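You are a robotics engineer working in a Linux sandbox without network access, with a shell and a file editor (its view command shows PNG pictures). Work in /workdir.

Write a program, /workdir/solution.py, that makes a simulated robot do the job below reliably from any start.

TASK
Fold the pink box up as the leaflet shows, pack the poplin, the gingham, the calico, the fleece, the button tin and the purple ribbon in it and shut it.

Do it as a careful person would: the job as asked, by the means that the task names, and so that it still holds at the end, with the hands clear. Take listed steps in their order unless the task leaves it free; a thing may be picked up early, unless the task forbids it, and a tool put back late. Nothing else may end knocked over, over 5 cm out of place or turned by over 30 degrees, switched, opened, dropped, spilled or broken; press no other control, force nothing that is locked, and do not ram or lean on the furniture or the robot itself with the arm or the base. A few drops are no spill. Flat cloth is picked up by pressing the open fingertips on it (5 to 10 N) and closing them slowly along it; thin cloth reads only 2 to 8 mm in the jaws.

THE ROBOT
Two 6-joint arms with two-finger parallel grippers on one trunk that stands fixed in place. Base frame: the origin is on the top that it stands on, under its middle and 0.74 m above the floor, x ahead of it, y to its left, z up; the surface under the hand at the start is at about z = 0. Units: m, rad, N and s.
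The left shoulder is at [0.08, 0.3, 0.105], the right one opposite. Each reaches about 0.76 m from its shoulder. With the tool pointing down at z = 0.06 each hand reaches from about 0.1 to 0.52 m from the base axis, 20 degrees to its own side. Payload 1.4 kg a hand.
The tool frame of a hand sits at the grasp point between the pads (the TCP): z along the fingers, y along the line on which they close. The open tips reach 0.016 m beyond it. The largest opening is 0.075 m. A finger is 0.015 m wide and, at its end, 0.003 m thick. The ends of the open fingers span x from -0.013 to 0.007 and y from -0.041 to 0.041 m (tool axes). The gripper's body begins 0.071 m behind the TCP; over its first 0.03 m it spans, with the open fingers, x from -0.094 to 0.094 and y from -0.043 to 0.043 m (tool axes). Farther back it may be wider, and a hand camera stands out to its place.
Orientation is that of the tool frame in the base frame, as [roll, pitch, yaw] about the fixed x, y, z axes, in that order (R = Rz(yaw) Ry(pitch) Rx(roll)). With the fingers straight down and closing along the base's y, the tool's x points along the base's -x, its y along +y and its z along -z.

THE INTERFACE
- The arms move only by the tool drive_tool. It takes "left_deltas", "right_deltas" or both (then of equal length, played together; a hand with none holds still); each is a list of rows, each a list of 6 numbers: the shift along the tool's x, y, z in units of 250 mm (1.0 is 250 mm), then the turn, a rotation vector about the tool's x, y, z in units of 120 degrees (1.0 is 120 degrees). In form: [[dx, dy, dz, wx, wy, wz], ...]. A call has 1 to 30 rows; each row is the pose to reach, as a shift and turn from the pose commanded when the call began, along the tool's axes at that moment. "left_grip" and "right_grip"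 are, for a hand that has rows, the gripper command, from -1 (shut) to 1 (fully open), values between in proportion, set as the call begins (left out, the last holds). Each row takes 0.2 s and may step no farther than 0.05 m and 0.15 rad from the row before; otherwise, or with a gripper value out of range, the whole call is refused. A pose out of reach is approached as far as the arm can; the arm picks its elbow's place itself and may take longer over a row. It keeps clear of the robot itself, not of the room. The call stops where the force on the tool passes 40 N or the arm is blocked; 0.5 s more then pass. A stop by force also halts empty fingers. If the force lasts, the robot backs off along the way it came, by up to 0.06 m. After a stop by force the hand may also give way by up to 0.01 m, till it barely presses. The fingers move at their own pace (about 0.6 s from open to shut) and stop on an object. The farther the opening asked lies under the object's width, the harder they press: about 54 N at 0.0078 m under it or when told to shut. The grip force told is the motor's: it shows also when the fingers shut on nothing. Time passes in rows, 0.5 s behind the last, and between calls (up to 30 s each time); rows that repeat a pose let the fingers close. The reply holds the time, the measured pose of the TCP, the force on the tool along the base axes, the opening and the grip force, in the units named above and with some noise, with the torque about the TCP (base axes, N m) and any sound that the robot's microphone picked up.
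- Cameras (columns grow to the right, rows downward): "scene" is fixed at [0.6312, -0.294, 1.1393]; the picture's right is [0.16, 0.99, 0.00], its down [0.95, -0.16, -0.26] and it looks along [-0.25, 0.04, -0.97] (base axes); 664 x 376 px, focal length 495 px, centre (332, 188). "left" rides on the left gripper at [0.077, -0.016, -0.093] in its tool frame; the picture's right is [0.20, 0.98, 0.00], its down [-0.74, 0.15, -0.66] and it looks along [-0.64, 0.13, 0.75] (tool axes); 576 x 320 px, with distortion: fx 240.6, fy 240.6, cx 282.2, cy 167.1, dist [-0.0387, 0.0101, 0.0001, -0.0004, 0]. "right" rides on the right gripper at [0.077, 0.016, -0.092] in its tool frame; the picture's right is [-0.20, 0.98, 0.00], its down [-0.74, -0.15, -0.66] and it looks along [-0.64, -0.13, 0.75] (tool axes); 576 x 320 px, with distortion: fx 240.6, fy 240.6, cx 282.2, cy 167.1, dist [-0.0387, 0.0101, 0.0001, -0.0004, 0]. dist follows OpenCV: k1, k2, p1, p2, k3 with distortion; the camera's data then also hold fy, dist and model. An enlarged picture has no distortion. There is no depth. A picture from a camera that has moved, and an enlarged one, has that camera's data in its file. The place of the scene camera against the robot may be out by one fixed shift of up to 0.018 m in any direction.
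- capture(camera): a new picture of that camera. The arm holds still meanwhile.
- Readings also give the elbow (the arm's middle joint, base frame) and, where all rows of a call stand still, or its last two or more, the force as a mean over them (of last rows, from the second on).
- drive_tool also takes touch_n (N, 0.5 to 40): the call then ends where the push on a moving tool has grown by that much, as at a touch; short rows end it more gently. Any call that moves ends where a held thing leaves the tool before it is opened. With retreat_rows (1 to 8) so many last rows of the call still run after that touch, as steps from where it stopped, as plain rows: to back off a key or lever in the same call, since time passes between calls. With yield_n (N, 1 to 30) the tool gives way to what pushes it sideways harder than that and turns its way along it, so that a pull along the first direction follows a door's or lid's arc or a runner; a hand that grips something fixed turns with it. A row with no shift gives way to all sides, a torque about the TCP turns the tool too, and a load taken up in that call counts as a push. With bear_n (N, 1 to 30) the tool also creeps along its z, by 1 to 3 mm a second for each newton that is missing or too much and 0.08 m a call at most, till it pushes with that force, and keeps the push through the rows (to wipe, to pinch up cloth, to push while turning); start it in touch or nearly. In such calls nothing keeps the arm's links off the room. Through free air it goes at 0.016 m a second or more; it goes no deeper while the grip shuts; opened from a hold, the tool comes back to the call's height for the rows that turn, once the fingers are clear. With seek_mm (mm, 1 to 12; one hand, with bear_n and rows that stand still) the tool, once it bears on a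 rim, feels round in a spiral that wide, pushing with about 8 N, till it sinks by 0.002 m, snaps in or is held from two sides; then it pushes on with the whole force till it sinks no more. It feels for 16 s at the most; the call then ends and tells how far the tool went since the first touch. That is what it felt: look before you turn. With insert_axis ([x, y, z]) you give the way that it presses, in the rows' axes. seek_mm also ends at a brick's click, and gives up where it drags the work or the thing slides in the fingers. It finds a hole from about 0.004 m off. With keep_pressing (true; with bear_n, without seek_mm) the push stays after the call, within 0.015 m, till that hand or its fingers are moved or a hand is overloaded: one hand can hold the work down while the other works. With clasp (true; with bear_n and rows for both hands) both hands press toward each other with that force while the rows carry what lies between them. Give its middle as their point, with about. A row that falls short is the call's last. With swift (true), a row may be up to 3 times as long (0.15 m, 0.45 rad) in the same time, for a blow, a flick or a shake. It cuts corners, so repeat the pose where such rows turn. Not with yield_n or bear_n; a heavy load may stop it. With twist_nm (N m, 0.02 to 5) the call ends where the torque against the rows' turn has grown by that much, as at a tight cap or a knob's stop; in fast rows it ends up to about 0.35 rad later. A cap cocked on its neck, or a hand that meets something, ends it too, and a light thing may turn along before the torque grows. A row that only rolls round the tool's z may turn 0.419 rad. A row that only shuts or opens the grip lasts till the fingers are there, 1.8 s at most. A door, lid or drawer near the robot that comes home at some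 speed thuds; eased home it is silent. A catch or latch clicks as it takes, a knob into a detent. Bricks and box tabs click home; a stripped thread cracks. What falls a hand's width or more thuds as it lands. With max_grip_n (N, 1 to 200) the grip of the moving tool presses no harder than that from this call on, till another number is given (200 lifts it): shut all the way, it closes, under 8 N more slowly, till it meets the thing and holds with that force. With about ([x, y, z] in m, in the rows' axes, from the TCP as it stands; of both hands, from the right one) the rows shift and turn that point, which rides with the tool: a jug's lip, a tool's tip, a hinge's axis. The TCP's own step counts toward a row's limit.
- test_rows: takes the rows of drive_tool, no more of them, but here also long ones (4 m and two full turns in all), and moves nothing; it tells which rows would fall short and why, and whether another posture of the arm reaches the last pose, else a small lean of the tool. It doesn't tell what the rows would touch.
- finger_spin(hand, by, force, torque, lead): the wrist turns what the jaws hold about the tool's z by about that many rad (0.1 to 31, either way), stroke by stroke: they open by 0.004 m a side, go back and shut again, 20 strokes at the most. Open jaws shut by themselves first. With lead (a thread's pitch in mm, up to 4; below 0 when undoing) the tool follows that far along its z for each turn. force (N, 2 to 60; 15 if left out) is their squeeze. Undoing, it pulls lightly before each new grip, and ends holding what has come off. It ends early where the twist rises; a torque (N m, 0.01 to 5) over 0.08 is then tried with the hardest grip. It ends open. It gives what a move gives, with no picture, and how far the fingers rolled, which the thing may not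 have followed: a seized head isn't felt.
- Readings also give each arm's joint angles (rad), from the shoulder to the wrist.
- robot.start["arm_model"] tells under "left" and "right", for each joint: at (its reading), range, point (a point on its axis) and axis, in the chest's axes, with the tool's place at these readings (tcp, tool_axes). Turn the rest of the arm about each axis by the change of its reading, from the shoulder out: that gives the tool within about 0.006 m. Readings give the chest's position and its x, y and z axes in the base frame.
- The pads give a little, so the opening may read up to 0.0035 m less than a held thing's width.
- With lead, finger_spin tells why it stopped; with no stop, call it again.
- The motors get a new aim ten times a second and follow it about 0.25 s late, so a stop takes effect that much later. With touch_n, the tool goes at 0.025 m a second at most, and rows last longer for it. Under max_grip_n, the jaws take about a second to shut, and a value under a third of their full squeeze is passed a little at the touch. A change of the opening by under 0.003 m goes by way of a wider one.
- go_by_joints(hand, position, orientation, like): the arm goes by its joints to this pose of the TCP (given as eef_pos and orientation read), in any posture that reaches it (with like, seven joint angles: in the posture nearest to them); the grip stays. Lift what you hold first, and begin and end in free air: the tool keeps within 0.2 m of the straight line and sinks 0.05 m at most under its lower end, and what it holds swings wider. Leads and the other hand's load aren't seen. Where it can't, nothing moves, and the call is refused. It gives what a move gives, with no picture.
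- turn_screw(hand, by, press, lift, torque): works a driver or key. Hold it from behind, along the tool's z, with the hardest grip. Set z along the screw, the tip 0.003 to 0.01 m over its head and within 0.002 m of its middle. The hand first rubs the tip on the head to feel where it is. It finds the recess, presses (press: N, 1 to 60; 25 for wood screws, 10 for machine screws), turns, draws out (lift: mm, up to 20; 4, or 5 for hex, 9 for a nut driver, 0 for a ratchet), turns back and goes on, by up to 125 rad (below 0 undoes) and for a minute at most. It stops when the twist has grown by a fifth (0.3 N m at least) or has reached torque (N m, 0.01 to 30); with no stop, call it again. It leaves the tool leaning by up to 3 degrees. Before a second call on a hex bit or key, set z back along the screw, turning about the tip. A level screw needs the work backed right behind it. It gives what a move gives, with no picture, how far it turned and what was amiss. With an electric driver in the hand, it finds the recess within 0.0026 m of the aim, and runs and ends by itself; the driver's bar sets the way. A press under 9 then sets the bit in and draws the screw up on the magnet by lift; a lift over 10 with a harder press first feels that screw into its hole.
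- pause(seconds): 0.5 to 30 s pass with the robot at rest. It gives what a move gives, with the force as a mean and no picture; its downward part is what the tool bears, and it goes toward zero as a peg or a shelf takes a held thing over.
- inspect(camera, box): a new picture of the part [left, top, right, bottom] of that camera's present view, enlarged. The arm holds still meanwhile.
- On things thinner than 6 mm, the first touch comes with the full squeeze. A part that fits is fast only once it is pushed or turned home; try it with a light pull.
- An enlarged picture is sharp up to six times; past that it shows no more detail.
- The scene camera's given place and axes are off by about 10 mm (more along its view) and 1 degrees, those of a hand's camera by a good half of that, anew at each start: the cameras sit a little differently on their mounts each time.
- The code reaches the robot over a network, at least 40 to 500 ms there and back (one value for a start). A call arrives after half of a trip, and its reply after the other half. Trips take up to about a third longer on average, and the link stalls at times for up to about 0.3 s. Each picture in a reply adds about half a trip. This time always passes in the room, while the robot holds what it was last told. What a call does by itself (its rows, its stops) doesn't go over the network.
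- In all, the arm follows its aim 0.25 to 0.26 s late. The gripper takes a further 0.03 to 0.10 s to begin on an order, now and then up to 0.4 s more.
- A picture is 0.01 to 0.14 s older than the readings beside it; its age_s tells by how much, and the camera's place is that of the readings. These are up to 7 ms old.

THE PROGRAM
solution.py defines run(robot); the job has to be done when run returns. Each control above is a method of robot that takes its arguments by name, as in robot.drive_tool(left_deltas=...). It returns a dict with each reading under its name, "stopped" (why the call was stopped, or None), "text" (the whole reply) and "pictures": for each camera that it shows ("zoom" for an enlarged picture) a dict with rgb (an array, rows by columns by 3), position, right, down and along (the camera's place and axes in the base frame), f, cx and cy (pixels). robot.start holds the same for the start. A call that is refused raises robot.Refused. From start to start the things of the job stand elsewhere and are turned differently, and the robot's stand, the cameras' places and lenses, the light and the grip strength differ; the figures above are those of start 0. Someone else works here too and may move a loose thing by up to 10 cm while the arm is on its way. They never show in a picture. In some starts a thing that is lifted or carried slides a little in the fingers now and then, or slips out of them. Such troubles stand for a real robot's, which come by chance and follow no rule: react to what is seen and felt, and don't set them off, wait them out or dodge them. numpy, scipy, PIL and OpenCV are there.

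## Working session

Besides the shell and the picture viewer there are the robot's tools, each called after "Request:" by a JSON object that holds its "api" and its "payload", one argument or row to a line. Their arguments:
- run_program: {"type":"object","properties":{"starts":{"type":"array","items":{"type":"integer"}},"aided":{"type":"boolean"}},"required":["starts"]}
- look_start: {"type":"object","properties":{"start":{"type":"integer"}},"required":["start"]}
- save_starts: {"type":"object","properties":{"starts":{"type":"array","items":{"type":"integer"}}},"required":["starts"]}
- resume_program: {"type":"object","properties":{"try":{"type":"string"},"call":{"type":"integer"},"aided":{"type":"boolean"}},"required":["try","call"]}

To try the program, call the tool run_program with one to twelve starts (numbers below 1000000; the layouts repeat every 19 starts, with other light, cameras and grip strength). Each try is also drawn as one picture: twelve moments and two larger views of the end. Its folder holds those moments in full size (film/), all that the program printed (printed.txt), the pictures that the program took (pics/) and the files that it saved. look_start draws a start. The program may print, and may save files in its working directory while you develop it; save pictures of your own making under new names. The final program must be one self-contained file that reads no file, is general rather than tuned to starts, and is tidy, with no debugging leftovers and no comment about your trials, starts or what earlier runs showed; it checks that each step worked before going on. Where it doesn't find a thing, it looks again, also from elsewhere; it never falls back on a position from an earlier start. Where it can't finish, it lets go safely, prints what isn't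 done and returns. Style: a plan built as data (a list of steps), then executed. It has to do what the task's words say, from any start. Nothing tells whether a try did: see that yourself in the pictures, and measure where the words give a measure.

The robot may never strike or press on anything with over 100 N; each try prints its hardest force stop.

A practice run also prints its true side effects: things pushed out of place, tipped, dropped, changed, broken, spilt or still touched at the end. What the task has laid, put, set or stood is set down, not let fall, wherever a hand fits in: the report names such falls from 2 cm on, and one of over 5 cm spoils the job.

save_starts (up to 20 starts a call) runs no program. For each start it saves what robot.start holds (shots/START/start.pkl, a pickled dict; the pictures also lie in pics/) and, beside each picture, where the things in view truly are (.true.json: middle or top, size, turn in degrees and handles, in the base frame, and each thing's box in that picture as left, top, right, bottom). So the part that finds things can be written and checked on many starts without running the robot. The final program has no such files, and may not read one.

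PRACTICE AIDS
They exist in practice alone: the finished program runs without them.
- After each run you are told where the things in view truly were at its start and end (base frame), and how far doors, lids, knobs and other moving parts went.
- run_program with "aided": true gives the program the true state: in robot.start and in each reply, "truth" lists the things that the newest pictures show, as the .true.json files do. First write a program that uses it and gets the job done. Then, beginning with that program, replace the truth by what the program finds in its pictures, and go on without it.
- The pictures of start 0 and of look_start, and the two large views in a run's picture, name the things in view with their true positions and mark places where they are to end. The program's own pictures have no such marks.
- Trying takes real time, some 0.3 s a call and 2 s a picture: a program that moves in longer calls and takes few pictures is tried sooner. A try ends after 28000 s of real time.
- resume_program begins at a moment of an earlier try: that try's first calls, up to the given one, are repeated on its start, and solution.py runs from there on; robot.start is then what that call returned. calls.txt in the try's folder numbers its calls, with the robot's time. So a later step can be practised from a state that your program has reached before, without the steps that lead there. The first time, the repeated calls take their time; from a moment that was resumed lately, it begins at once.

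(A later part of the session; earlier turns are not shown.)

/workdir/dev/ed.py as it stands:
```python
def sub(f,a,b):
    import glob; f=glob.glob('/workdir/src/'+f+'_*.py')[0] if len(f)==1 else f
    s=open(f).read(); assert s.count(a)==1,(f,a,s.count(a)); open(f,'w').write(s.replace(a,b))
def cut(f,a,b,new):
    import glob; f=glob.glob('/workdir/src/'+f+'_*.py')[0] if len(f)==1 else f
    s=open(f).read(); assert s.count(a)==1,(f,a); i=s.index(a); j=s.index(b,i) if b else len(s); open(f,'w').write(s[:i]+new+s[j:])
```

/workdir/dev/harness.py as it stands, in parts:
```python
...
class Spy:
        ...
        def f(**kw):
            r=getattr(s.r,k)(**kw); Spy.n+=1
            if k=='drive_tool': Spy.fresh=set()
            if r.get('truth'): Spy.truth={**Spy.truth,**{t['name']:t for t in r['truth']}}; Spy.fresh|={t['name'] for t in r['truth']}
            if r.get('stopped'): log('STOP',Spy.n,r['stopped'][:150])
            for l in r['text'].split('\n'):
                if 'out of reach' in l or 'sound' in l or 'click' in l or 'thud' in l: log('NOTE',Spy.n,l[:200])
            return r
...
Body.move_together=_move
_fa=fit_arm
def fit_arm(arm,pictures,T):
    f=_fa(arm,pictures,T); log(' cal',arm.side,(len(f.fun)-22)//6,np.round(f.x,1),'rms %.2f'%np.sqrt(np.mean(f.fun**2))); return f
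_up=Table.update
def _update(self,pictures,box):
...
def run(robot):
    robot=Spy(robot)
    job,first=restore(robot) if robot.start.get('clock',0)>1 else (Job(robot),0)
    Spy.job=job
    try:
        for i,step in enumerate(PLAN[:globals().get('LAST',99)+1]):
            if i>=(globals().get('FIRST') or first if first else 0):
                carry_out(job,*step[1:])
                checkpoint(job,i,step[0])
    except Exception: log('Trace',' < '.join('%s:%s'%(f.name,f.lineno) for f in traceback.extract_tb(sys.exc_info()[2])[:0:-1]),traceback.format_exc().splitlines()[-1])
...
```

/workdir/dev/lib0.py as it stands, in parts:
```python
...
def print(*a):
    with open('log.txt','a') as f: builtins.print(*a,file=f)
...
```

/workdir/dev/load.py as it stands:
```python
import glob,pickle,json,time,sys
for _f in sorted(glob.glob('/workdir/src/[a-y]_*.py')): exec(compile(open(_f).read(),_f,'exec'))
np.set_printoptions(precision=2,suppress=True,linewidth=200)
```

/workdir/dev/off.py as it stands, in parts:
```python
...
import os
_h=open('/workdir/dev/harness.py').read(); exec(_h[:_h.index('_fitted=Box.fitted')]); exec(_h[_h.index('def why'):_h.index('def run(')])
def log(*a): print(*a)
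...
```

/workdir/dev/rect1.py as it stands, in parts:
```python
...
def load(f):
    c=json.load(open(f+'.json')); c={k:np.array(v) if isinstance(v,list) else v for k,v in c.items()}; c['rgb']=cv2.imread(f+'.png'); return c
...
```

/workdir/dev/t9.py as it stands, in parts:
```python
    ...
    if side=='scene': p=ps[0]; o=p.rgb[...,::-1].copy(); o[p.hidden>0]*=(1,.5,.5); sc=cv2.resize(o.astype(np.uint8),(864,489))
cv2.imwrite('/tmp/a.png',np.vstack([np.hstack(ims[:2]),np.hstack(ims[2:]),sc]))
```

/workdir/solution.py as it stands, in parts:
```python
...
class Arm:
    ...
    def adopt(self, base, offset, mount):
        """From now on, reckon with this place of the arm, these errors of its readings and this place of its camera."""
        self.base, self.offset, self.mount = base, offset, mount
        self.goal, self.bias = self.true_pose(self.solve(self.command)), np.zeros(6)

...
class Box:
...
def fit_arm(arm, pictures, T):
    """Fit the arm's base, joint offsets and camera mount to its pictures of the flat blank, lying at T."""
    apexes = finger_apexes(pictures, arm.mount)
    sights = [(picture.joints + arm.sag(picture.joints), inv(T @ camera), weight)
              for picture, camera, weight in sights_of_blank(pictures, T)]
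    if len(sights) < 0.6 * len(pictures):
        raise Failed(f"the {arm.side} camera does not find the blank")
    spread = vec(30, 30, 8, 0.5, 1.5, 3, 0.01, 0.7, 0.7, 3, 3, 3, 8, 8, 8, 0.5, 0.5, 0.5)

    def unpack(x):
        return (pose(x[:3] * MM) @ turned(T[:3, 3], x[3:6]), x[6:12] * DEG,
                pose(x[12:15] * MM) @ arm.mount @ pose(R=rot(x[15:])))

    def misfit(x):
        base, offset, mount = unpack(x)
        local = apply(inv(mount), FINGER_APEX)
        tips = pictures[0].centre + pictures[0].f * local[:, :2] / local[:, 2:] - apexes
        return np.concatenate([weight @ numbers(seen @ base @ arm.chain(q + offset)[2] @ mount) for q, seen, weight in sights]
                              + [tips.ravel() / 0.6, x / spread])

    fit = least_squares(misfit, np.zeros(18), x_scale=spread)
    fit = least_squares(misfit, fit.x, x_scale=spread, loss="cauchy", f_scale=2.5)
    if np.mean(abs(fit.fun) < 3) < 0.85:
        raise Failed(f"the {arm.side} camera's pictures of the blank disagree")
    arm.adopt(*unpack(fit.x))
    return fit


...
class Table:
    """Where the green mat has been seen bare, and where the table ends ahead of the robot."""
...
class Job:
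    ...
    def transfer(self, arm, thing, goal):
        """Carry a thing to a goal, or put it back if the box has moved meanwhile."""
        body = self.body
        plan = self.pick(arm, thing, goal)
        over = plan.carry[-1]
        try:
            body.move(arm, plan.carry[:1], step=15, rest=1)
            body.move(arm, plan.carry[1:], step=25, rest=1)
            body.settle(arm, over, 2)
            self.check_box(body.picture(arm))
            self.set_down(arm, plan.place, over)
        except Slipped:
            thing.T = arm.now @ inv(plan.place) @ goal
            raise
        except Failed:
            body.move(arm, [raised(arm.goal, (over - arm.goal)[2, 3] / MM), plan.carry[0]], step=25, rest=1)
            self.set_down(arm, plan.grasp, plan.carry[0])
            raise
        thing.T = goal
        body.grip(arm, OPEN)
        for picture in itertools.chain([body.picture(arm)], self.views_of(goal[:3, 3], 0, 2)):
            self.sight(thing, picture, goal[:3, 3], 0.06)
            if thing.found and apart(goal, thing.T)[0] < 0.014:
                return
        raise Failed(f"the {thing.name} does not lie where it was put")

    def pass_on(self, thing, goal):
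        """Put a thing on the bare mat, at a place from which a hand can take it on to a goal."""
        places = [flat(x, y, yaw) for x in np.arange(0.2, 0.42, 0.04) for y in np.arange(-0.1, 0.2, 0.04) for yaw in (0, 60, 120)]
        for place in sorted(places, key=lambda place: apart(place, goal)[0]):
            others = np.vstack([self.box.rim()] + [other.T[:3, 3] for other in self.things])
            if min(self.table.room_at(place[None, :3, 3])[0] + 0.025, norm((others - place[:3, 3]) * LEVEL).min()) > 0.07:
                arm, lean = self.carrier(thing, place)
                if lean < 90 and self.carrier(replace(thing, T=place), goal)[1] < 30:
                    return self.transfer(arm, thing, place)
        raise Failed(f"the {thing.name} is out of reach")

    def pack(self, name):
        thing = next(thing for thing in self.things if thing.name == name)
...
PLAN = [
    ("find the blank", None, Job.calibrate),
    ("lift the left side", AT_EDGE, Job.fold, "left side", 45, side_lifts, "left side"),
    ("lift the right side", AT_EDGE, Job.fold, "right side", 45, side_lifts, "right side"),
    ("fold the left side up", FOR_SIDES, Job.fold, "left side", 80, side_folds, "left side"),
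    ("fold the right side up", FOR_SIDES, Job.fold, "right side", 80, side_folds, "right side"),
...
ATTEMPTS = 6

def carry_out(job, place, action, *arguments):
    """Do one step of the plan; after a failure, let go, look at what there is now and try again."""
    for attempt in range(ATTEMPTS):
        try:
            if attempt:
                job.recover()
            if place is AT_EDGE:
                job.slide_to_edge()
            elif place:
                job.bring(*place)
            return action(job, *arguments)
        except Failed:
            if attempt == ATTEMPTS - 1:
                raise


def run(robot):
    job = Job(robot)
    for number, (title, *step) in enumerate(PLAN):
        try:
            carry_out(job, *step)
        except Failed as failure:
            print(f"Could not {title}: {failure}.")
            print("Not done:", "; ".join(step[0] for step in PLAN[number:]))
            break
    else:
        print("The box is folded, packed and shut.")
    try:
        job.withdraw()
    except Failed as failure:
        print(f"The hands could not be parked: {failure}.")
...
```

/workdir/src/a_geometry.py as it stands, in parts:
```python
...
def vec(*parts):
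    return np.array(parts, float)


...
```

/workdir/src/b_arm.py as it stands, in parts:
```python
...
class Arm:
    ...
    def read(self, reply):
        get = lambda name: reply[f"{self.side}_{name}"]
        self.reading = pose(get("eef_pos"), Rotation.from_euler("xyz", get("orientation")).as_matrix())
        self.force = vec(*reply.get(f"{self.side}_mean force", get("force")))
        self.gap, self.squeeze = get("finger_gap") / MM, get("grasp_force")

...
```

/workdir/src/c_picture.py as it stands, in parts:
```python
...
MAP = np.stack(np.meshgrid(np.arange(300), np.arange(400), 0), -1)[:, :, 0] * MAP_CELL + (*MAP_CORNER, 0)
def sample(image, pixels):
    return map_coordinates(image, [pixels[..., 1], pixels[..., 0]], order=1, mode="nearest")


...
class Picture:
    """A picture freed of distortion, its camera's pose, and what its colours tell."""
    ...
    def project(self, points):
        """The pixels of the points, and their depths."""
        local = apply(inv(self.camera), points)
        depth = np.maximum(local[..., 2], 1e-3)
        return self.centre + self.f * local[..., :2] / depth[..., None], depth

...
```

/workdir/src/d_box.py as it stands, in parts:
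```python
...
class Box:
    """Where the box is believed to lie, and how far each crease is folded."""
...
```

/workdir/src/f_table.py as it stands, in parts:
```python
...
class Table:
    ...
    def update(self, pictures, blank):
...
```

```bash
cd /workdir && cat src/g_folding.py src/h_shutting.py; cat dev/t27.py
```

```text
# ---------------------------------------------------------------- ways to move and fold the box
# Each planner yields the ways in which a hand could do a thing, the most wanted first.

MIDDLE_SPOTS, ANY_SPIN = mm((0, 50, 3), (0, -10, 3), (-50, 20, 3)), range(-90, 270, 45)
CORNER_SPOTS, LENGTHWISE = mm((-112, 184, 3), (112, 184, 3), (-118, -55, 3), (118, -55, 3)), (0, 180)
ROLLED = {"front wall": 90, "wall top": 85, "inner wall": 95}
UNROLLED = {"front wall": 52, "wall top": 57, "inner wall": 50}     # how the wall springs back if it does not lock
EASY = 0.08                                                         # rad between a joint and its end
LEANS = (0, 5, -5, 10, -10, 15, -15, 20, -20, 25, -25, 30, -30, 35, -35, 40, -40)


@dataclass
class Pinch:
    """Come with open jaws, shut them at work[0], do the work, dwell, come back, let go and leave."""
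    approach: list
    work: list
    back: list
    retreat: list
    result: Box
    gap: float = 24
    dwell: float = 0

    def __iter__(self):
        return iter(self.approach + self.work + self.back)


@dataclass
class Strokes:
    """Poses that a hand takes one by one, each with an opening of the jaws."""
    steps: list

    def __iter__(self):
        return (T for T, _ in self.steps)


def ease(arm, way):
    return min(arm.slack(T) for T in way)


def easiest(arm, ways):
    """The first way that the arm follows with ease, or else the one that suits it best."""
    best, most = None, 0.01
    for way in ways:
        slack = ease(arm, way)
        if slack > EASY:
            return way
        if slack > most:
            best, most = way, slack
    if best is None:
        raise Failed(f"the work is out of the {arm.side} arm's reach")
    return best


def set_by(angle):
    """Where a crease comes to rest after it has been bent to an angle."""
    return 0.7 * (angle - 24)


def moved_along(box, T, *shift):
    return pose(box.T[:3, :3] @ mm(*shift)) @ T


def on_panel(box, name, along, depth, lean, flip):
    """The hand with a panel between its pads, the tips depth mm from the crease and along mm along it."""
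    panel = PANELS[name]
    R = axes_along(-panel.way, flip * panel.axis) @ rot(-Y * lean)
    return box.frames()[name] @ tip_at(panel.crease + (along * panel.axis + depth * panel.way) * MM, R)


def on_ear(box, name, height, lean, flip):
    """The hand from above with an upright ear between its pads, the tips height mm over the floor."""
    ear = PANELS[name]
    side = PANELS[ear.parent]
    R = axes_along(-side.way - ear.way * np.tan(lean * DEG), -flip * ear.way)
    return box.frames()[name] @ tip_at(vec(side.crease[0], *ear.crease[1:]) + (side.way * height + ear.way * 37) * MM, R)


def swivel(box, spot, angle):
    """The flat blank's way as a spot of it is dragged round: friction makes it turn about a point beyond its middle."""
    lever = (spot - BALANCE) * LEVEL
    pivot = BALANCE - lever * (0.125 / norm(lever)) ** 2
    return [box.T @ turned(pivot, Z * a) for a in np.linspace(0, angle, 6)]


def slides(arm, way, spots, spins, force=8):
    """Press the open fingertips on a spot of the flat blank, and lead it along a way."""
    for spot, spin, lean in itertools.product(spots, spins, (0, 8)):
        poses = [T @ tip_at(spot, rot(Z * spin) @ DOWN @ rot(-Y * lean)) for T in way]
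        poses = [between(poses[0], T, 1.2) for T in poses]      # the card trails behind the fingertips
        pulls = [0.45 * unit(B[:3, 3] - A[:3, 3]) for A, B in zip(poses, poses[1:])]
        yield ([raised(poses[0], height) for height in (40, 10, 5)]
               + [arm.pressing(poses[0], -Z * force * share) for share in (0, 0.5, 1)]
               + [arm.pressing(T, (pull - Z) * force) for T, pull in zip(poses, pulls[:1] + pulls)]
               + [poses[-1], raised(poses[-1], 40)])


def side_lifts(arm, box, name, top=118):
    """Fork a flat side where it hangs over the table's edge, and bend it up."""
    s = PANELS[name].axis[1]
    for lean in range(10, 50, 2):
        def at(angle, depth, lift=1):
            return raised(on_panel(box.changed({name: angle}), name, -40 * s, depth, lean, s), lift)

        yield Pinch([at(40, 28, 30), at(40, 28, 0), at(40, 3, 0)], [at(a, 15) for a in np.linspace(40, top, 9)],
                    [at(a, 15) for a in np.linspace(top, 70, 5)], [at(70, 55)],
                    box.changed({name: set_by(top)}), gap=OPEN, dwell=3)


def carries(arm, box, way):
    """Take the box by a side wall, and lead it along a way just above the table."""
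    lid, gap = box.rim(["lid", "flap", *WINGS]), 30 if box.angles["back wall"] < 10 else 24
    for lean, name, flip in itertools.product(LEANS, ("left side", "right side"), (1, -1)):
        held = box.changed({name: min(box.angles[name], 86)})

        def at(T, depth=16):
            return on_panel(held.at(T), name, 0, depth, lean, flip)

        if min(hand_clearance(at(way[0], depth), lid, gap) for depth in (16, 38, 60)) > 5 * MM:
            yield Pinch([at(way[0], 60), at(way[0])], [at(way[0])] + [raised(at(T), 5) for T in way],
                        [at(way[-1])], [at(way[-1], 60)], box.at(way[-1]), gap=gap)


def side_folds(arm, box, name, top=152):
    """Fold a raised side far over, so that it springs back upright, with its ears a little splayed."""
    start = box.angles[name]
    result = box.changed({name: 88, **{ear: -16 for ear, panel in PANELS.items() if panel.parent == name}})
    for lean in LEANS:
        def at(angle, depth=19):
            return on_panel(box.changed({name: angle}), name, 0, depth, lean, PANELS[name].axis[1])

        yield Pinch([at(start, 55), at(start)], [arm.pressing(at(a), -Z) for a in np.linspace(start, top, 10)],
                    [at(a) for a in np.linspace(top, 92, 6)], [at(92, 55)], result, gap=30, dwell=15)


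def ear_folds(arm, box, name, top=150):
    """Turn an ear far in: lifted over the edge of the wall under it, then pressing the box down so that it stays."""
    start, side = box.angles[name], PANELS[name].parent
    for lean, flip in ((0, 1), (15, -1), (10, -1), (0, -1), (10, 1), (-10, 1), (-10, -1)):
        def at(angle, height=15, lift=0):
            return on_ear(box.changed({name: angle, side: 87}).tipped(name, -lift), name, height, lean, flip)

        def bearing(angle):
            return arm.pressing(at(angle, lift=3), -Z * np.interp(angle, (30, 90), (0, 3)))

        yield Pinch([at(start, 55), at(start)], [at(start)] + [bearing(a) for a in np.linspace(start, top, 13)],
                    [bearing(a) for a in np.linspace(top, 98, 7)[1:]] + [at(95)], [at(95, 55)],
                    box.changed({name: 89}), gap=24 if start < 30 else 44, dwell=10)


def front_wall_bends(arm, box, top=62):
    """Tip the box over its flat front wall, which then stands off the table."""
    def at(angle, height=12):
        held = box.changed({"left front ear": 90, "left side": 88}).tipped("front wall", angle)
        return on_ear(held, "left front ear", height, 10, -1)

    yield Pinch([at(0, 55), at(0)], [arm.pressing(at(a), -Z * min(3, a / 8)) for a in (0, 5, 25, 45, top)],
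                [at(a) for a in (40, 25, 10, 0)], [at(0, 55)], box.changed({"front wall": set_by(top)}), dwell=12)


def front_wall_folds(arm, box, top=91):
    start = box.angles["front wall"]
    for lean in (10, 15, 20):
        def at(angle, depth=27):
            return on_panel(box.changed({"front wall": angle}), "front wall", 0, depth, lean, -1)

        steep = at(max(start + 2, 29))[:3, :3]
        approach = [tip_at(apply(at(*place), TIP), steep) for place in ((start, 105), (start, 50), (start + 2, 27))]
        yield Pinch(approach, approach[-1:] + [arm.pressing(at(a), -Z * 1.5) for a in np.linspace(max(start, 40), top, 5)],
                    [at(a) for a in (80, 65, 52)], [at(52, 105)], box.changed({"front wall": set_by(top)}), dwell=20)


def wall_top_folds(arm, box, top=84):
    wall, start = box.angles["front wall"], box.angles["wall top"]

    def at(wall, angle, depth=2):
        return on_panel(box.changed({"front wall": wall, "wall top": angle}), "wall top", 0, depth, 10, -1)

    work = [arm.pressing(at(62, a), -Z * 3) for a in np.linspace(start, top, 4)[1:]]
    yield Pinch([at(wall, start, 60), at(wall, start)], [at(wall, start)] + work, [at(wall, top / 2)],
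                [at(wall, top / 2, 60)], box.changed({"wall top": set_by(top)}), dwell=1)


def rolls(arm, box):
    """With the jaws astride the front wall, one finger pushes its end down into the tray and draws it near."""
    def hand(angle):
        return on_panel(box.changed({"front wall": angle}), "front wall", 0, 0, 5, -1)[:3, :3]

    def push(wall, top, inner, slant, force, place, finger):
        frame = box.changed({"front wall": wall, "wall top": top, "inner wall": inner}).frames()["inner wall"]
        return arm.pressing(tip_at(apply(frame, place), hand(slant), finger), -force * Z, finger), 50

    def draw(y, z, gap, force):
        return arm.pressing(tip_at(apply(box.T, mm(0, y, z)), hand(90), mm(0, -gap / 2, 16)), -Z * force), gap

    wall, top = box.angles["front wall"], box.angles["wall top"]
    end, face = mm(0, -154, 0), mm(0, -144, 0)
    back, heel, tip = mm(0, -31, 6), mm(0, -28, 16), mm(0, -25, 16)
    over = [push(*row) for row in (
        (wall, top, 0, 130, 2, end, back), (wall - 2, 56, 3, 130, 3.5, end, back), (58, 68, 5, 130, 4.5, end, back),
        (78, 66, 5, 130, 4.5, end, back), (92, 66, 5, 120, 4.5, face, heel), (92, 76, 8, 110, 5, face, heel),
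        (90, 90, 10, 95, 6, face, tip), (90, 90, 25, 90, 7, face, tip))]
    near = [draw(*row) for row in ((-40, 20, 38, 7), (-44, 17, 31, 7), (-50, 13, 23, 7), (-50, 10, 23, 0))]
    yield Strokes([(raised(over[0][0], 22), 50)] + over + near)


def straddles(arm, box):
    """Come astride the rolled front wall from above."""
    for lean, flip in itertools.product(LEANS, (-1, 1)):
        T = moved_along(box, on_panel(box, "front wall", 0, 9, 5 + lean, flip), 0, 4, 0)
        yield Strokes([(raised(T, 50), 30), (T, 30)])


def presses(arm, point, force, jaws):
    """Come from above, and push down on a point with the fingertips, the jaws' line along a direction."""
    for lean, flip in itertools.product(LEANS, (1, -1)):
        T = tip_at(point, axes_along(-Z, flip * np.cross(jaws, Z)) @ rot(Y * lean), mm(-3, 0, 16))
        yield [raised(T, 30), arm.pressing(T, -Z * 2), arm.pressing(T, -Z * force), T, raised(T, 30)]


def back_wall_bends(arm, box, top=78):
    """Tip the tray over the flat back wall, which then stands off the table with the lid."""
    for flip in (-1, 1):
        def at(angle, depth=15):
            return on_panel(box.changed({"right side": 86}).tipped("back wall", angle), "right side", -20, depth, 15 * flip, flip)

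        yield Pinch([at(0, 55), at(0)], [arm.pressing(at(a), -Z * min(2, a / 10)) for a in np.linspace(0, top, 14)],
                    [at(a) for a in np.linspace(top, 0, 14)], [at(0, 55)],
                    box.changed({"back wall": set_by(top)}), gap=30, dwell=10)


def lid_edge_folds(arm, box, name, top, dwell):
    """Fold the flap, with the lid laid on the table for it, or a wing, where it is."""
    start, end = box.angles[name], set_by(top) + 2
    hand, lowered = (start, box.lid_angle) if name == "flap" else (max(start, 33), 0)
    for lean, flip in itertools.product(LEANS, (1, -1)):
        along = flip * np.interp(lean, (-35, -20, 20, 35), (38, 0, 0, -38))     # keeps a leaning hand off the walls

        def at(angle, t=0, depth=19):
            return on_panel(box.changed({name: angle}).tipped("back wall", lowered * min(t, 1)), name, along, depth, lean, flip)

        grasp = at(hand, 0, 19 - 31.5 * (1 - np.cos((hand - start) * DEG)))
        yield Pinch([at(hand, 0, 55), grasp], [grasp] + [at(hand + (top - hand) * t, 1.3 * t) for t in np.linspace(0, 1, 10)],
                    [at(top + (end - top) * min(1, 1.3 * t), 1 - t) for t in np.linspace(0, 1, 6)], [at(end, 0, 55)],
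                    box.changed({name: set_by(top)}), gap=42, dwell=dwell)


# ---------------------------------------------------------------- ways to shut the lid

# The lid's angle, how far from the lid's middle the inner fingertip stands on it (mm),
# the slant of the jaws' line against the lid, and the outer finger's push on the wing (N).
ASTRIDE = (143, 54, 25)
SQUEEZE_ROWS = ((141, 54, 25, 0), (140, 46, 25, 0.8), (135, 43, 28, 1.3), (132, 37.6, 31, 1.8), (131, 31, 33, 2.2),
                (131, 25.5, 33, 2.5), (134, 25, 33, 2.5))
LOWERING_ROWS = ((141, 26, 33, 2.3), (150, 27, 33, 2), (158, 32, 33, 1.6))
# The lid's angle, the opening of the jaws (mm), the hand's lean, and its push down and to the front (N).
FLAP_ROWS = ((158, 56, 12, 2, 0), (161, 45, 15, 2, -0.3), (163, 39, 19, 2, -0.6), (165, 33, 23, 2, -0.6),
             (168, 33, 25, 2.2, -0.6), (171, 33, 25, 2.2, -0.3), (173, 39, 12, 2.2, 0), (176, 45, 0, 2.2, 0),
             (180, 45, -3, 2.5, 0))
TUCKED = {"back wall": 88, "lid": 65, "left wing": 87, "right wing": 87}
SPRUNG_OPEN = {"back wall": 50, "lid": 28, "left wing": 50, "right wing": 50}


@dataclass
class Cage:
    """How one hand comes astride a wing, presses it in, lowers the lid and leaves."""
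    lean: float
    flip: int
    approach: list
    aims: list
    squeeze: list
    lowering: list
    retreat: list

    def __iter__(self):
        return iter(self.approach + self.squeeze + self.lowering)


def lid_frame(box, angle, wall):
    return box.changed({"back wall": wall, "lid": angle - wall}).frames()["lid"]


def astride(box, lid, s, slant, lean, flip):
    """The orientation of a hand astride a wing, and the corner of the inner fingertip that meets the lid."""
    jaws = flip * lid[:3, :3] @ vec(-s * np.cos(slant * DEG), 0, -np.sin(slant * DEG))
    across = unit(np.cross(jaws, box.T[:3, :3] @ rot(X * lean) @ -Z))
    return np.c_[across, jaws, np.cross(across, jaws)], mm(7 if across @ lid[:3, 2] > 0 else -13, flip * OPEN / 2, 16)


def holds(arm, box):
    """Bear on the front wall with the fingers' slanting edges, clear of the lid's way and of the other arm."""
    cramped = np.interp(box.T[1, 3], (-0.265, -0.22), (1, 0))
    for lean, aside in itertools.product((30, 35, 40, 45), vec(10, 8, 5, 0) + 9 * cramped):
        R = rot(X * lean) @ rot(-aside * vec(0, 0.75, 0.66)) @ axes_along(-Z, Y)
        T = box.T @ tip_at(mm(-62 - 2 * cramped, -65, 42.5), R, mm(-13, 0, 9))
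        yield [T @ pose(mm(0, 0, -40)), T, arm.pressing(T, -Z * 5)]


def cages(arm, box):
    s = -1 if arm.side == "left" else 1
    for lean, flip in itertools.product((0, 10, 20), (-1, 1)):
        def at(angle, x, slant):
            lid = lid_frame(box, angle, 88)
            return tip_at(apply(lid, mm(s * x, 212, 0)), *astride(box, lid, s, slant, lean, flip))

        def pushing(rows):
            return [arm.pressing(at(*row), box.T[:3, :3] @ vec(-s * push, -0.3, -0.3), mm(0, -flip * OPEN / 2, 8))
                    for *row, push in rows]

        approach = [moved_along(box, at(*ASTRIDE), s * out, 0, up) for out, up in ((18, 25), (18, 2), (0, 0))]
        retreat = [moved_along(box, at(157, 47, 28), s * out, 0, up) for out, up in ((0, 0), (5, 40), (100, 40))]
        yield Cage(lean, flip, approach, [at(*row[:3]) for row in SQUEEZE_ROWS], pushing(SQUEEZE_ROWS),
                   pushing(LOWERING_ROWS), [arm.within_reach(T) for T in retreat])


def swings(arm, box):
    """Hook the inner finger behind the lid's far edge, and draw the lid over till the hand stands astride it."""
    start, cage = box.lid_angle, easiest(arm, cages(arm, box))

    def frame(angle):
        return lid_frame(box, angle, min(88, box.angles["back wall"] + 0.55 * (angle - start)))

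    for first_lean in range(0, 50, 5):
        def at(angle):
            lid, lean = frame(angle), np.interp(angle, (110, 138), (first_lean, cage.lean))
            R, corner = astride(box, frame(138), 1, 28, lean, cage.flip)
            on_top = np.clip((angle - lean - 85) / 30, 0, 1)
            point = (1 - on_top) * (apply(lid, mm(68, 244, 0)) + R @ TIP) + on_top * apply(lid, mm(63.5, 212, 0))
            return arm.pressing(tip_at(point, R, corner), lid[:3, 2] * 0.7 * min(1, abs(angle - start) / 60))

        yield ([moved_along(box, at(start), 0, 20, up) for up in (55, 0)]
               + [at(angle) for angle in np.linspace(start, 135, 13)]
               + [arm.pressing(cage.approach[-1], -2 * Z - 0.8 * box.T[:3, 1])])


def flap_tucks(arm, box):
    """One fingertip bears on the lid while the jaws shut, so that the other draws the flap in."""
    for tilt, spin in itertools.product((0, 5, -5, 10, -10), (0, 180)):
        def at(angle, gap, lean, force, pull=0):
            R = box.T[:3, :3] @ rot(X * lean) @ rot(Z * spin) @ DOWN @ rot(Y * tilt)
            rear = mm(0, np.sign(R[:, 1] @ box.T[:3, 1]) * gap / 2, 16)
            T = tip_at(apply(lid_frame(box, angle, 90), mm(0, 211, 0)), R, rear)
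            return arm.pressing(T, -Z * force - box.T[:3, 1] * pull, rear), gap

        (first, wide), (last, narrow) = at(box.lid_angle, *FLAP_ROWS[0][1:3], 0), at(*FLAP_ROWS[-1][:3], 0)
        yield Strokes([(raised(first, 45), wide), (first, wide)] + [at(*row) for row in FLAP_ROWS]
                      + [at(*FLAP_ROWS[-1][:3], 7, 1.5), (last, narrow), (raised(last, 45), narrow)])


exec(open('/workdir/dev/load.py').read())
from multiprocessing import Pool
New=Table; exec(open('old/src10/f_table.py').read()); Old=Table
def one(f):
    d=pickle.load(open(f,'rb')); pics=[Picture(p) for p in d['pics']]; out=[]
    for C in (Old,New):
        t=C(vec(.06,-.3,.1)); t.update(pics,Box(d['T'],d['angles'])); out.append(t)
    a,b=[t.clearance for t in out]; roi=(MAP[...,0]>.08)&(MAP[...,0]<.5)&(MAP[...,1]>-.75)&(MAP[...,1]<.15)
    return f.split('/')[1],round(1e3*b[roi&(a<0)].max()),round(1e3*a[roi&(b<0)].max()),round(1e3*(out[1].edge-out[0].edge))
fs={f.split('/')[1].split('_')[1]:f for f in sorted(glob.glob('runs/*/table_*.pkl'))}
print([r for r in Pool(2).map(one,list(fs.values())) if r[1:]!=(-4,-4,0)])
```

```bash
cd /workdir && cat > dev/t30.py <<'E'
exec(open('/workdir/dev/load.py').read())
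from multiprocessing import Pool
New=Table; exec(open('old/src10/f_table.py').read()); Old=Table
def one(f):
    d=pickle.load(open(f,'rb')); pics=[Picture(p) for p in d['pics']]; out=[]
    for C in (Old,New):
        t=C(vec(.06,-.3,.1)); t.update(pics,Box(d['T'],d['angles'])); out.append(t)
    a,b=[t.clearance for t in out]; roi=(MAP[...,0]>.08)&(MAP[...,0]<.5)&(MAP[...,1]>-.75)&(MAP[...,1]<.15)
    m=round(1e3*b[roi&(a<0)].max())
    if m<10: return None
    p=pics[-1]; px=p.project(MAP)[0]; im=np.dstack([sample(p.rgb[...,c],px) for c in (2,1,0)]).astype(np.uint8).copy()
    for mask,col in ((a>0,(255,0,0)),(b>0,(0,0,255))):
        cv2.drawContours(im,cv2.findContours(np.uint8(mask),cv2.RETR_LIST,cv2.CHAIN_APPROX_NONE)[0],-1,col,1)
    im=np.ascontiguousarray(im[20:330,50:220].transpose(1,0,2)); cv2.putText(im,f.split('/')[1]+' %d'%m,(2,165),0,.4,(0,255,255))
    return im
fs={f.split('/')[1].split('_')[1]:f for f in sorted(glob.glob('runs/*/table_*.pkl'))}
ims=[i for i in Pool(2).map(one,list(fs.values())) if i is not None][:12]
while len(ims)%3: ims.append(ims[0]*0)
cv2.imwrite('/tmp/a.png',cv2.resize(np.vstack([np.hstack(ims[i:i+3]) for i in range(0,len(ims),3)]),None,fx=1.5,fy=1.5))
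E
time python3 dev/t30.py
```

```text
real	1m5.829s
user	1m55.581s
sys	0m1.741s
```

View /tmp/a.png

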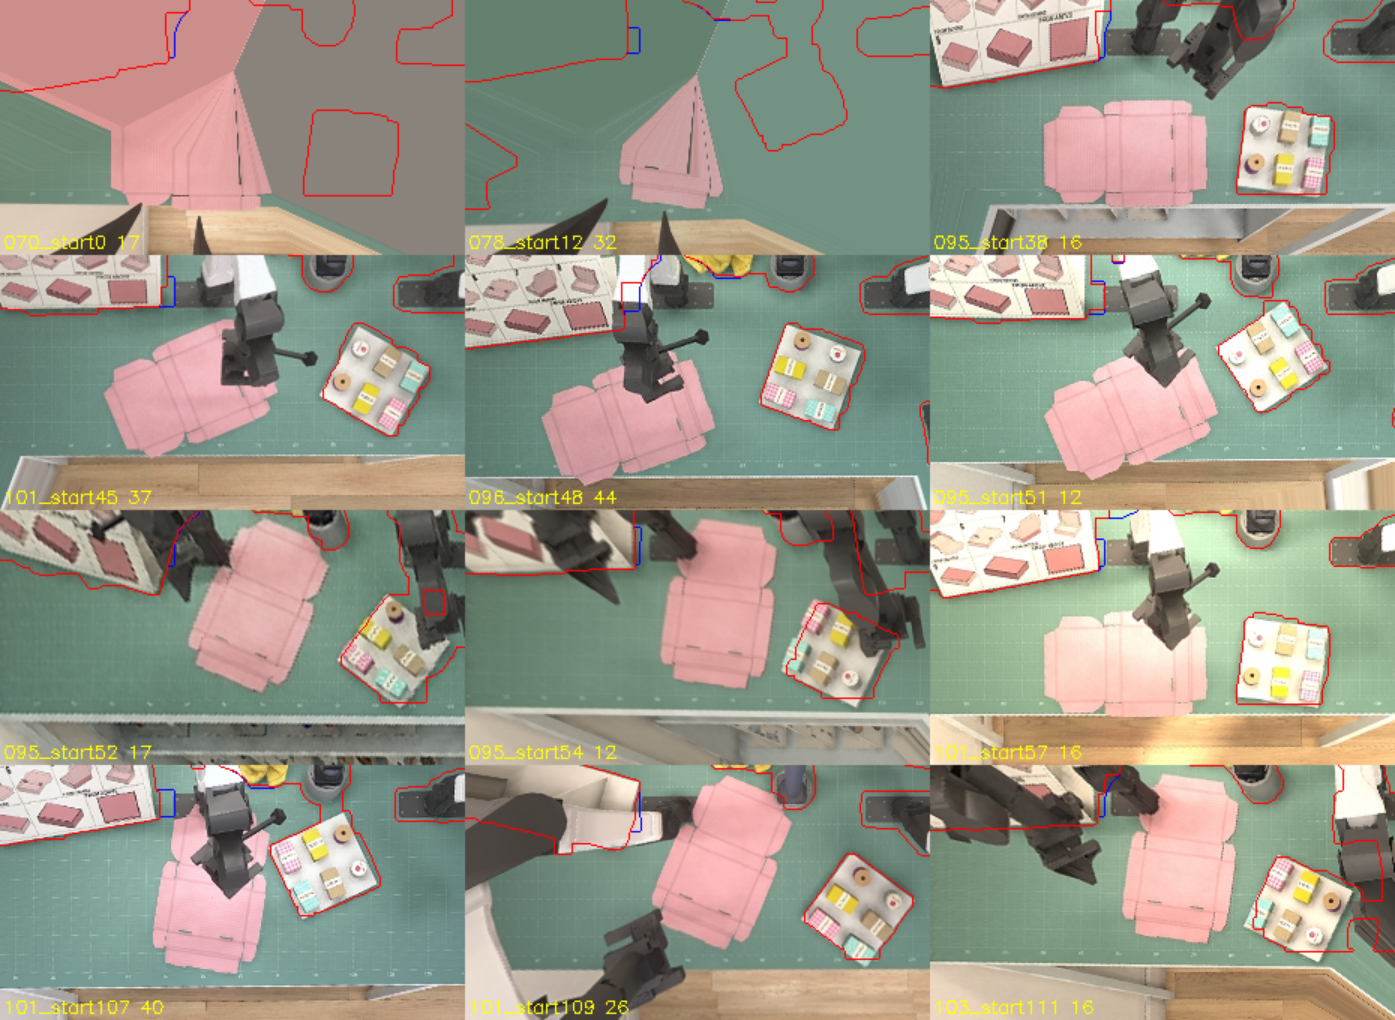

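```bash
cd /workdir && cp -r src old/src11 && cat > /tmp/e.py <<'E'
exec(open('dev/ed.py').read())
sub('j','''                    return self.transfer(arm, thing, place)
        raise Failed''','''                    return self.transfer(arm, thing, place)
        for other in self.things:
            other.found = bool(other.slot)      # a closer look may show more room between them
        raise Failed''')
sub('e','''    arm.adopt(*unpack(fit.x))
    return fit
''','''    arm.adopt(*unpack(fit.x))
''')
sub('k','''def carry_out(job, place, action, *arguments):''','''def carry_out(job, title, place, action, *arguments):''')
sub('k','''        except Failed:
            if attempt == ATTEMPTS - 1:
                raise
''','''        except Failed as failure:
            if attempt == ATTEMPTS - 1:
                raise
            print(f"Trying again to {title}: {failure}.")
''')
sub('k','''    for number, (title, *step) in enumerate(PLAN):
        try:
            carry_out(job, *step)
        except Failed as failure:
            print(f"Could not {title}: {failure}.")
            print("Not done:", "; ".join(step[0] for step in PLAN[number:]))''','''    for number, step in enumerate(PLAN):
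        try:
            carry_out(job, *step)
        except Failed as failure:
            print(f"Could not {step[0]}: {failure}.")
            print("Not done:", "; ".join(title for title, *_ in PLAN[number:]))''')
h=open('dev/harness.py').read()
h=h.replace('carry_out(job,*step[1:])','carry_out(job,*step)')
a=h.index('_fa=fit_arm'); b=h.index('_up=Table.update'); h=h[:a]+h[b:]
h+='\ndef print(*a,**k): builtins.print(*a,**k) if not Spy.job else None\n'
open('dev/harness.py','w').write(h)
E
python3 /tmp/e.py && cat src/[a-y]_*.py > solution.py && python3 -c "
import ast,re
s=open('solution.py').read(); t=ast.parse(s)
names=[n.name for n in ast.walk(t) if isinstance(n,(ast.FunctionDef,ast.ClassDef))]+[x.id for n in t.body if isinstance(n,ast.Assign) for x in ast.walk(n.targets[0]) if isinstance(x,ast.Name)]
print([n for n in names if len(re.findall(r'\b'+n+r'\b',s))<2])
print(sorted(map(len,s.split('\n')))[-30:], len(s.split('\n')))
for f in ast.walk(t):
    if isinstance(f,ast.FunctionDef):
        st={x.id for x in ast.walk(f) if isinstance(x,ast.Name) and isinstance(x.ctx,ast.Store)}|{a.arg for a in f.args.args}; ld={x.id for x in ast.walk(f) if isinstance(x,ast.Name) and isinstance(x.ctx,ast.Load)}
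        if st-ld-{'_','self'}: print(f.name,st-ld)
import solution
"
```

```text
['run']
[120, 120, 120, 121, 121, 121, 121, 122, 122, 122, 122, 122, 122, 123, 123, 124, 125, 125, 125, 126, 126, 126, 126, 126, 126, 128, 128, 130, 130, 131] 1923
side_lifts {'arm'}
carries {'arm'}
straddles {'arm'}
lid_edge_folds {'arm'}
```

```bash
cd /workdir && cat src/[a-y]_*.py | cmp - solution.py && tail -38 solution.py && ls runs | tail -3
```

```text
    ("tuck the lid's wings in", BETWEEN_ARMS, Job.tuck_wings),
    ("shut the lid", None, Job.shut),
]
ATTEMPTS = 6


def carry_out(job, title, place, action, *arguments):
    """Do one step of the plan; after a failure, let go, look at what there is now and try again."""
    for attempt in range(ATTEMPTS):
        try:
            if attempt:
                job.recover()
            if place is AT_EDGE:
                job.slide_to_edge()
            elif place:
                job.bring(*place)
            return action(job, *arguments)
        except Failed as failure:
            if attempt == ATTEMPTS - 1:
                raise
            print(f"Trying again to {title}: {failure}.")


def run(robot):
    job = Job(robot)
    for number, step in enumerate(PLAN):
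        try:
            carry_out(job, *step)
        except Failed as failure:
            print(f"Could not {step[0]}: {failure}.")
            print("Not done:", "; ".join(title for title, *_ in PLAN[number:]))
            break
    else:
        print("The box is folded, packed and shut.")
    try:
        job.withdraw()
    except Failed as failure:
        print(f"The hands could not be parked: {failure}.")
103_start141
103_start144
103_start47
```

Request:
{"api": "run_program", "payload": {
  "starts": [200,201,202,203,204,205,206,207,208,209,210,211],
  "aided": false
}}

```text
start 200: the program ran to its end; ended at 1426 s after 738 calls; force stops 0; side effects: none; picture: runs/104_start200/film.png
truly, at the start (base frame, m): pink box middle [0.371, -0.375, 0.002], turned -161.0 degrees; poplin middle [0.372, 0.08, 0.016], turned -107.0 degrees; pink box inside top [0.371, -0.376, 0.003], turned -161.0 degrees; gingham middle [0.333, -0.025, 0.016], turned -112.0 degrees; calico middle [0.298, 0.107, 0.016], turned -113.0 degrees; fleece middle [0.259, 0.002, 0.016], turned -108.0 degrees; button tin middle [0.223, 0.128, 0.017], turned -110.0 degrees; purple ribbon middle [0.189, 0.034, 0.017], turned -110.0 degrees; pink box front wall middle [0.341, -0.288, 0.002], turned to -0.0 degrees (shut 90.0, open 0.0); pink box wall top middle [0.334, -0.267, 0.002], turned to -0.0 degrees (shut 90.0, open 0.0); pink box left front ear middle [0.455, -0.248, 0.002], turned to 0.0 degrees (shut 90.0, open 0.0); pink box inner wall middle [0.327, -0.246, 0.002], turned to 0.0 degrees (shut 90.0, open 0.0); pink box left side middle [0.485, -0.336, 0.002], turned to 0.0 degrees (shut 90.0, open 0.0); pink box back wall middle [0.4, -0.461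, 0.002], turned to -0.0 degrees (shut 90.0, open 0.0); pink box left back ear middle [0.514, -0.421, 0.002], turned to 0.0 degrees (shut 90.0, open 0.0); pink box right front ear middle [0.226, -0.327, 0.002], turned to 0.0 degrees (shut 90.0, open 0.0)
truly, at the end (base frame, m): pink box middle [0.293, -0.199, 0.002], turned -93.0 degrees; poplin middle [0.301, -0.14, 0.011], turned 177.0 degrees; gingham middle [0.304, -0.14, 0.027], turned 177.0 degrees; leaflet middle [0.073, -0.66, 0.133], turned 98.0 degrees; pink box right side middle [0.287, -0.3, 0.021], turned to 89.0 degrees (shut 90.0, open 0.0); pink box lid middle [0.298, -0.199, 0.039], turned to 90.6 degrees (shut 90.0, open 0.0); goods board middle [0.279, 0.054, 0.004], turned -110.0 degrees; pink box back wall middle [0.364, -0.203, 0.021], turned to 90.6 degrees (shut 90.0, open 0.0); pink box wall top middle [0.225, -0.195, 0.041], turned to 88.6 degrees (shut 90.0, open 0.0); pink box lid flap middle [0.232, -0.195, 0.022], turned to 89.7 degrees (shut 90.0, open 0.0); pink box inner wall middle [0.228, -0.195, 0.022], turned to 90.3 degrees (shut 90.0, open 0.0); pink box front wall middle [0.221, -0.195, 0.021], turned to 89.2 degrees (shut 90.0, open 0.0); pink box left front ear middle [0.229, -0.117, 0.021], turned to 89.5 degrees (shut 90.0, open 0.0)
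truly, parts that move: pink box front wall turns from 90 (shut) to 0 (open) degrees: -0 at the start, -0.2 to 89.9 on the way, 89.2 at the end; pink box wall top turns from 90 (shut) to 0 (open) degrees: -0 at the start, -0.1 to 98.2 on the way, 88.6 at the end; pink box left front ear turns from 90 (shut) to 0 (open) degrees: 0 at the start, -30.2 to 151.7 on the way, 89.5 at the end; pink box inner wall turns from 90 (shut) to 0 (open) degrees: 0 at the start, 0 to 108.4 on the way, 90.3 at the end; pink box left side turns from 90 (shut) to 0 (open) degrees: 0 at the start, 0 to 148.6 on the way, 89 at the end; pink box back wall turns from 90 (shut) to 0 (open) degrees: -0 at the start, -1.8 to 90.7 on the way, 90.6 at the end; pink box left back ear turns from 90 (shut) to 0 (open) degrees: 0 at the start, -30.9 to 152 on the way, 89.7 at the end; pink box right front ear turns from 90 (shut) to 0 (open) degrees: 0 at the start, -28.9 to 150.2 on the way, 89.5 at the end
The box is folded, packed and shut.

start 201: the program ran to its end; ended at 1241 s after 605 calls; force stops 0; side effects: none; picture: runs/104_start201/film.png
truly, at the start (base frame, m): pink box middle [0.315, -0.271, 0.002], turned 99.0 degrees; poplin middle [0.289, -0.027, 0.016], turned 138.0 degrees; gingham middle [0.211, 0.054, 0.016], turned 133.0 degrees; calico middle [0.345, 0.028, 0.016], turned 132.0 degrees; fleece middle [0.267, 0.109, 0.016], turned 137.0 degrees; button tin middle [0.396, 0.087, 0.017], turned 135.0 degrees; purple ribbon middle [0.326, 0.158, 0.017], turned 135.0 degrees; pink box front wall middle [0.405, -0.257, 0.002], turned to -0.0 degrees (shut 90.0, open 0.0); pink box wall top middle [0.427, -0.253, 0.002], turned to -0.0 degrees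 (shut 90.0, open 0.0); pink box inner wall middle [0.449, -0.25, 0.002], turned to 0.0 degrees (shut 90.0, open 0.0); pink box left front ear middle [0.425, -0.376, 0.002], turned to 0.0 degrees (shut 90.0, open 0.0); pink box left side middle [0.333, -0.39, 0.002], turned to 0.0 degrees (shut 90.0, open 0.0); pink box right front ear middle [0.387, -0.137, 0.002], turned to 0.0 degrees (shut 90.0, open 0.0); pink box back wall middle [0.224, -0.285, 0.002], turned to -0.0 degrees (shut 90.0, open 0.0); pink box right side middle [0.296, -0.151, 0.002], turned to 0.0 degrees (shut 90.0, open 0.0); pink box left back ear middle [0.244, -0.404, 0.002], turned to 0.0 degrees (shut 90.0, open 0.0)
truly, at the end (base frame, m): pink box middle [0.308, -0.199, 0.002], turned -85.0 degrees; poplin middle [0.319, -0.257, 0.011], turned 7.0 degrees; pink box inside top [0.31, -0.199, 0.003], turned -85.0 degrees; gingham middle [0.321, -0.255, 0.027], turned 6.0 degrees; calico middle [0.352, 0.062, 0.016], turned 139.0 degrees; fleece middle [0.267, 0.109, 0.016], turned 136.0 degrees; button tin middle [0.396, 0.087, 0.017], turned 134.0 degrees; purple ribbon middle [0.326, 0.159, 0.017], turned 134.0 degrees; pink box right side middle [0.318, -0.301, 0.021], turned to 88.8 degrees (shut 90.0, open 0.0); leaflet middle [0.028, -0.675, 0.133], turned 105.0 degrees; pink box right back ear middle [0.384, -0.272, 0.021], turned to 88.7 degrees (shut 90.0, open 0.0); pink box right lid wing middle [0.474, -0.291, 0.069], turned to 50.4 degrees (shut 90.0, open 0.0); goods board middle [0.305, 0.068, 0.004], turned 134.0 degrees; pink box wall top middle [0.24, -0.206, 0.041], turned to 88.1 degrees (shut 90.0, open 0.0); pink box inner wall middle [0.244, -0.205, 0.022], turned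 to 90.8 degrees (shut 90.0, open 0.0); pink box front wall middle [0.237, -0.206, 0.021], turned to 89.2 degrees (shut 90.0, open 0.0)
truly, parts that move: pink box front wall turns from 90 (shut) to 0 (open) degrees: -0 at the start, -0.2 to 89.9 on the way, 89.2 at the end; pink box wall top turns from 90 (shut) to 0 (open) degrees: -0 at the start, -0 to 98.1 on the way, 88.1 at the end; pink box inner wall turns from 90 (shut) to 0 (open) degrees: 0 at the start, 0 to 108.5 on the way, 90.8 at the end; pink box left front ear turns from 90 (shut) to 0 (open) degrees: 0 at the start, -30.5 to 151.7 on the way, 89.5 at the end; pink box left side turns from 90 (shut) to 0 (open) degrees: 0 at the start, 0 to 148.6 on the way, 89.1 at the end; pink box right front ear turns from 90 (shut) to 0 (open) degrees: 0 at the start, -30.6 to 150.8 on the way, 89.5 at the end; pink box back wall turns from 90 (shut) to 0 (open) degrees: -0 at the start, -1.2 to 76.1 on the way, 33 at the end; pink box right side turns from 90 (shut) to 0 (open) degrees: 0 at the start, 0 to 148.6 on the way, 88.8 at the end
Trying again to pack the calico: the jaws have missed the calico.
Trying again to pack the calico: the calico is out of reach.
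Trying again to pack the calico: the calico is out of reach.
Trying again to pack the calico: the calico is out of reach.
Trying again to pack the calico: the calico is out of reach.
Could not pack the calico: the calico is out of reach.
Not done: pack the calico; pack the fleece; pack the button tin; pack the purple ribbon; tuck the lid's wings in; shut the lid

start 202: the program ran to its end; ended at 1437 s after 727 calls; force stops 0; side effects: none; picture: runs/104_start202/film.png
truly, at the start (base frame, m): pink box middle [0.339, -0.307, 0.002], turned 81.0 degrees; poplin middle [0.307, -0.052, 0.016], turned -152.0 degrees; pink box inside top [0.337, -0.307, 0.003], turned 81.0 degrees; gingham middle [0.205, -0.098, 0.016], turned -157.0 degrees; calico middle [0.275, 0.018, 0.016], turned -158.0 degrees; fleece middle [0.173, -0.027, 0.016], turned -153.0 degrees; button tin middle [0.237, 0.087, 0.017], turned -155.0 degrees; purple ribbon middle [0.146, 0.045, 0.017], turned -155.0 degrees; pink box front wall middle [0.429, -0.322, 0.002], turned to -0.0 degrees (shut 90.0, open 0.0); pink box wall top middle [0.452, -0.325, 0.002], turned to -0.0 degrees (shut 90.0, open 0.0); pink box inner wall middle [0.474, -0.329, 0.002], turned to 0.0 degrees (shut 90.0, open 0.0); pink box right front ear middle [0.45, -0.203, 0.002], turned to 0.0 degrees (shut 90.0, open 0.0); pink box right side middle [0.359, -0.187, 0.002], turned to 0.0 degrees (shut 90.0, open 0.0); pink box left front ear middle [0.411, -0.441, 0.002], turned to 0.0 degrees (shut 90.0, open 0.0); pink box back wall middle [0.249, -0.292, 0.002], turned to -0.0 degrees (shut 90.0, open 0.0); pink box left side middle [0.32, -0.427, 0.002], turned to 0.0 degrees (shut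 90.0, open 0.0)
truly, at the end (base frame, m): pink box middle [0.324, -0.239, 0.002], turned -91.0 degrees; pink box inside top [0.325, -0.239, 0.003], turned -91.0 degrees; calico middle [0.333, -0.241, 0.011], turned 179.0 degrees; fleece middle [0.332, -0.24, 0.027], turned -1.0 degrees; button tin middle [0.297, -0.181, 0.012], turned -164.0 degrees; pink box right side middle [0.322, -0.341, 0.021], turned to 89.1 degrees (shut 90.0, open 0.0); pink box right lid wing middle [0.324, -0.337, 0.024], turned to 87.0 degrees (shut 90.0, open 0.0); pink box lid middle [0.328, -0.239, 0.039], turned to 91.0 degrees (shut 90.0, open 0.0); leaflet middle [0.032, -0.67, 0.133], turned 99.0 degrees; pink box wall top middle [0.255, -0.238, 0.041], turned to 89.6 degrees (shut 90.0, open 0.0); pink box back wall middle [0.395, -0.24, 0.021], turned to 90.6 degrees (shut 90.0, open 0.0); pink box lid flap middle [0.262, -0.238, 0.021], turned to 89.5 degrees (shut 90.0, open 0.0); pink box inner wall middle [0.259, -0.238, 0.022], turned to 89.4 degrees (shut 90.0, open 0.0); pink box front wall middle [0.252, -0.238, 0.021], turned to 89.2 degrees (shut 90.0, open 0.0); pink box left front ear middle [0.257, -0.16, 0.021], turned to 89.5 degrees (shut 90.0, open 0.0); pink box left lid wing middle [0.328, -0.141, 0.024], turned to 87.0 degrees (shut 90.0, open 0.0)
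truly, parts that move: pink box front wall turns from 90 (shut) to 0 (open) degrees: -0 at the start, -0.2 to 89.9 on the way, 89.2 at the end; pink box wall top turns from 90 (shut) to 0 (open) degrees: -0 at the start, -0.2 to 98.3 on the way, 89.6 at the end; pink box inner wall turns from 90 (shut) to 0 (open) degrees: 0 at the start, -0.1 to 109.4 on the way, 89.4 at the end; pink box right front ear turns from 90 (shut) to 0 (open) degrees: 0 at the start, -27.8 to 150.6 on the way, 89.5 at the end; pink box right side turns from 90 (shut) to 0 (open) degrees: 0 at the start, 0 to 148 on the way, 89.1 at the end; pink box left front ear turns from 90 (shut) to 0 (open) degrees: 0 at the start, -30.1 to 151 on the way, 89.5 at the end; pink box back wall turns from 90 (shut) to 0 (open) degrees: -0 at the start, -1.2 to 90.7 on the way, 90.6 at the end; pink box left side turns from 90 (shut) to 0 (open) degrees: 0 at the start, 0 to 148.5 on the way, 89.1 at the end
The box is folded, packed and shut.

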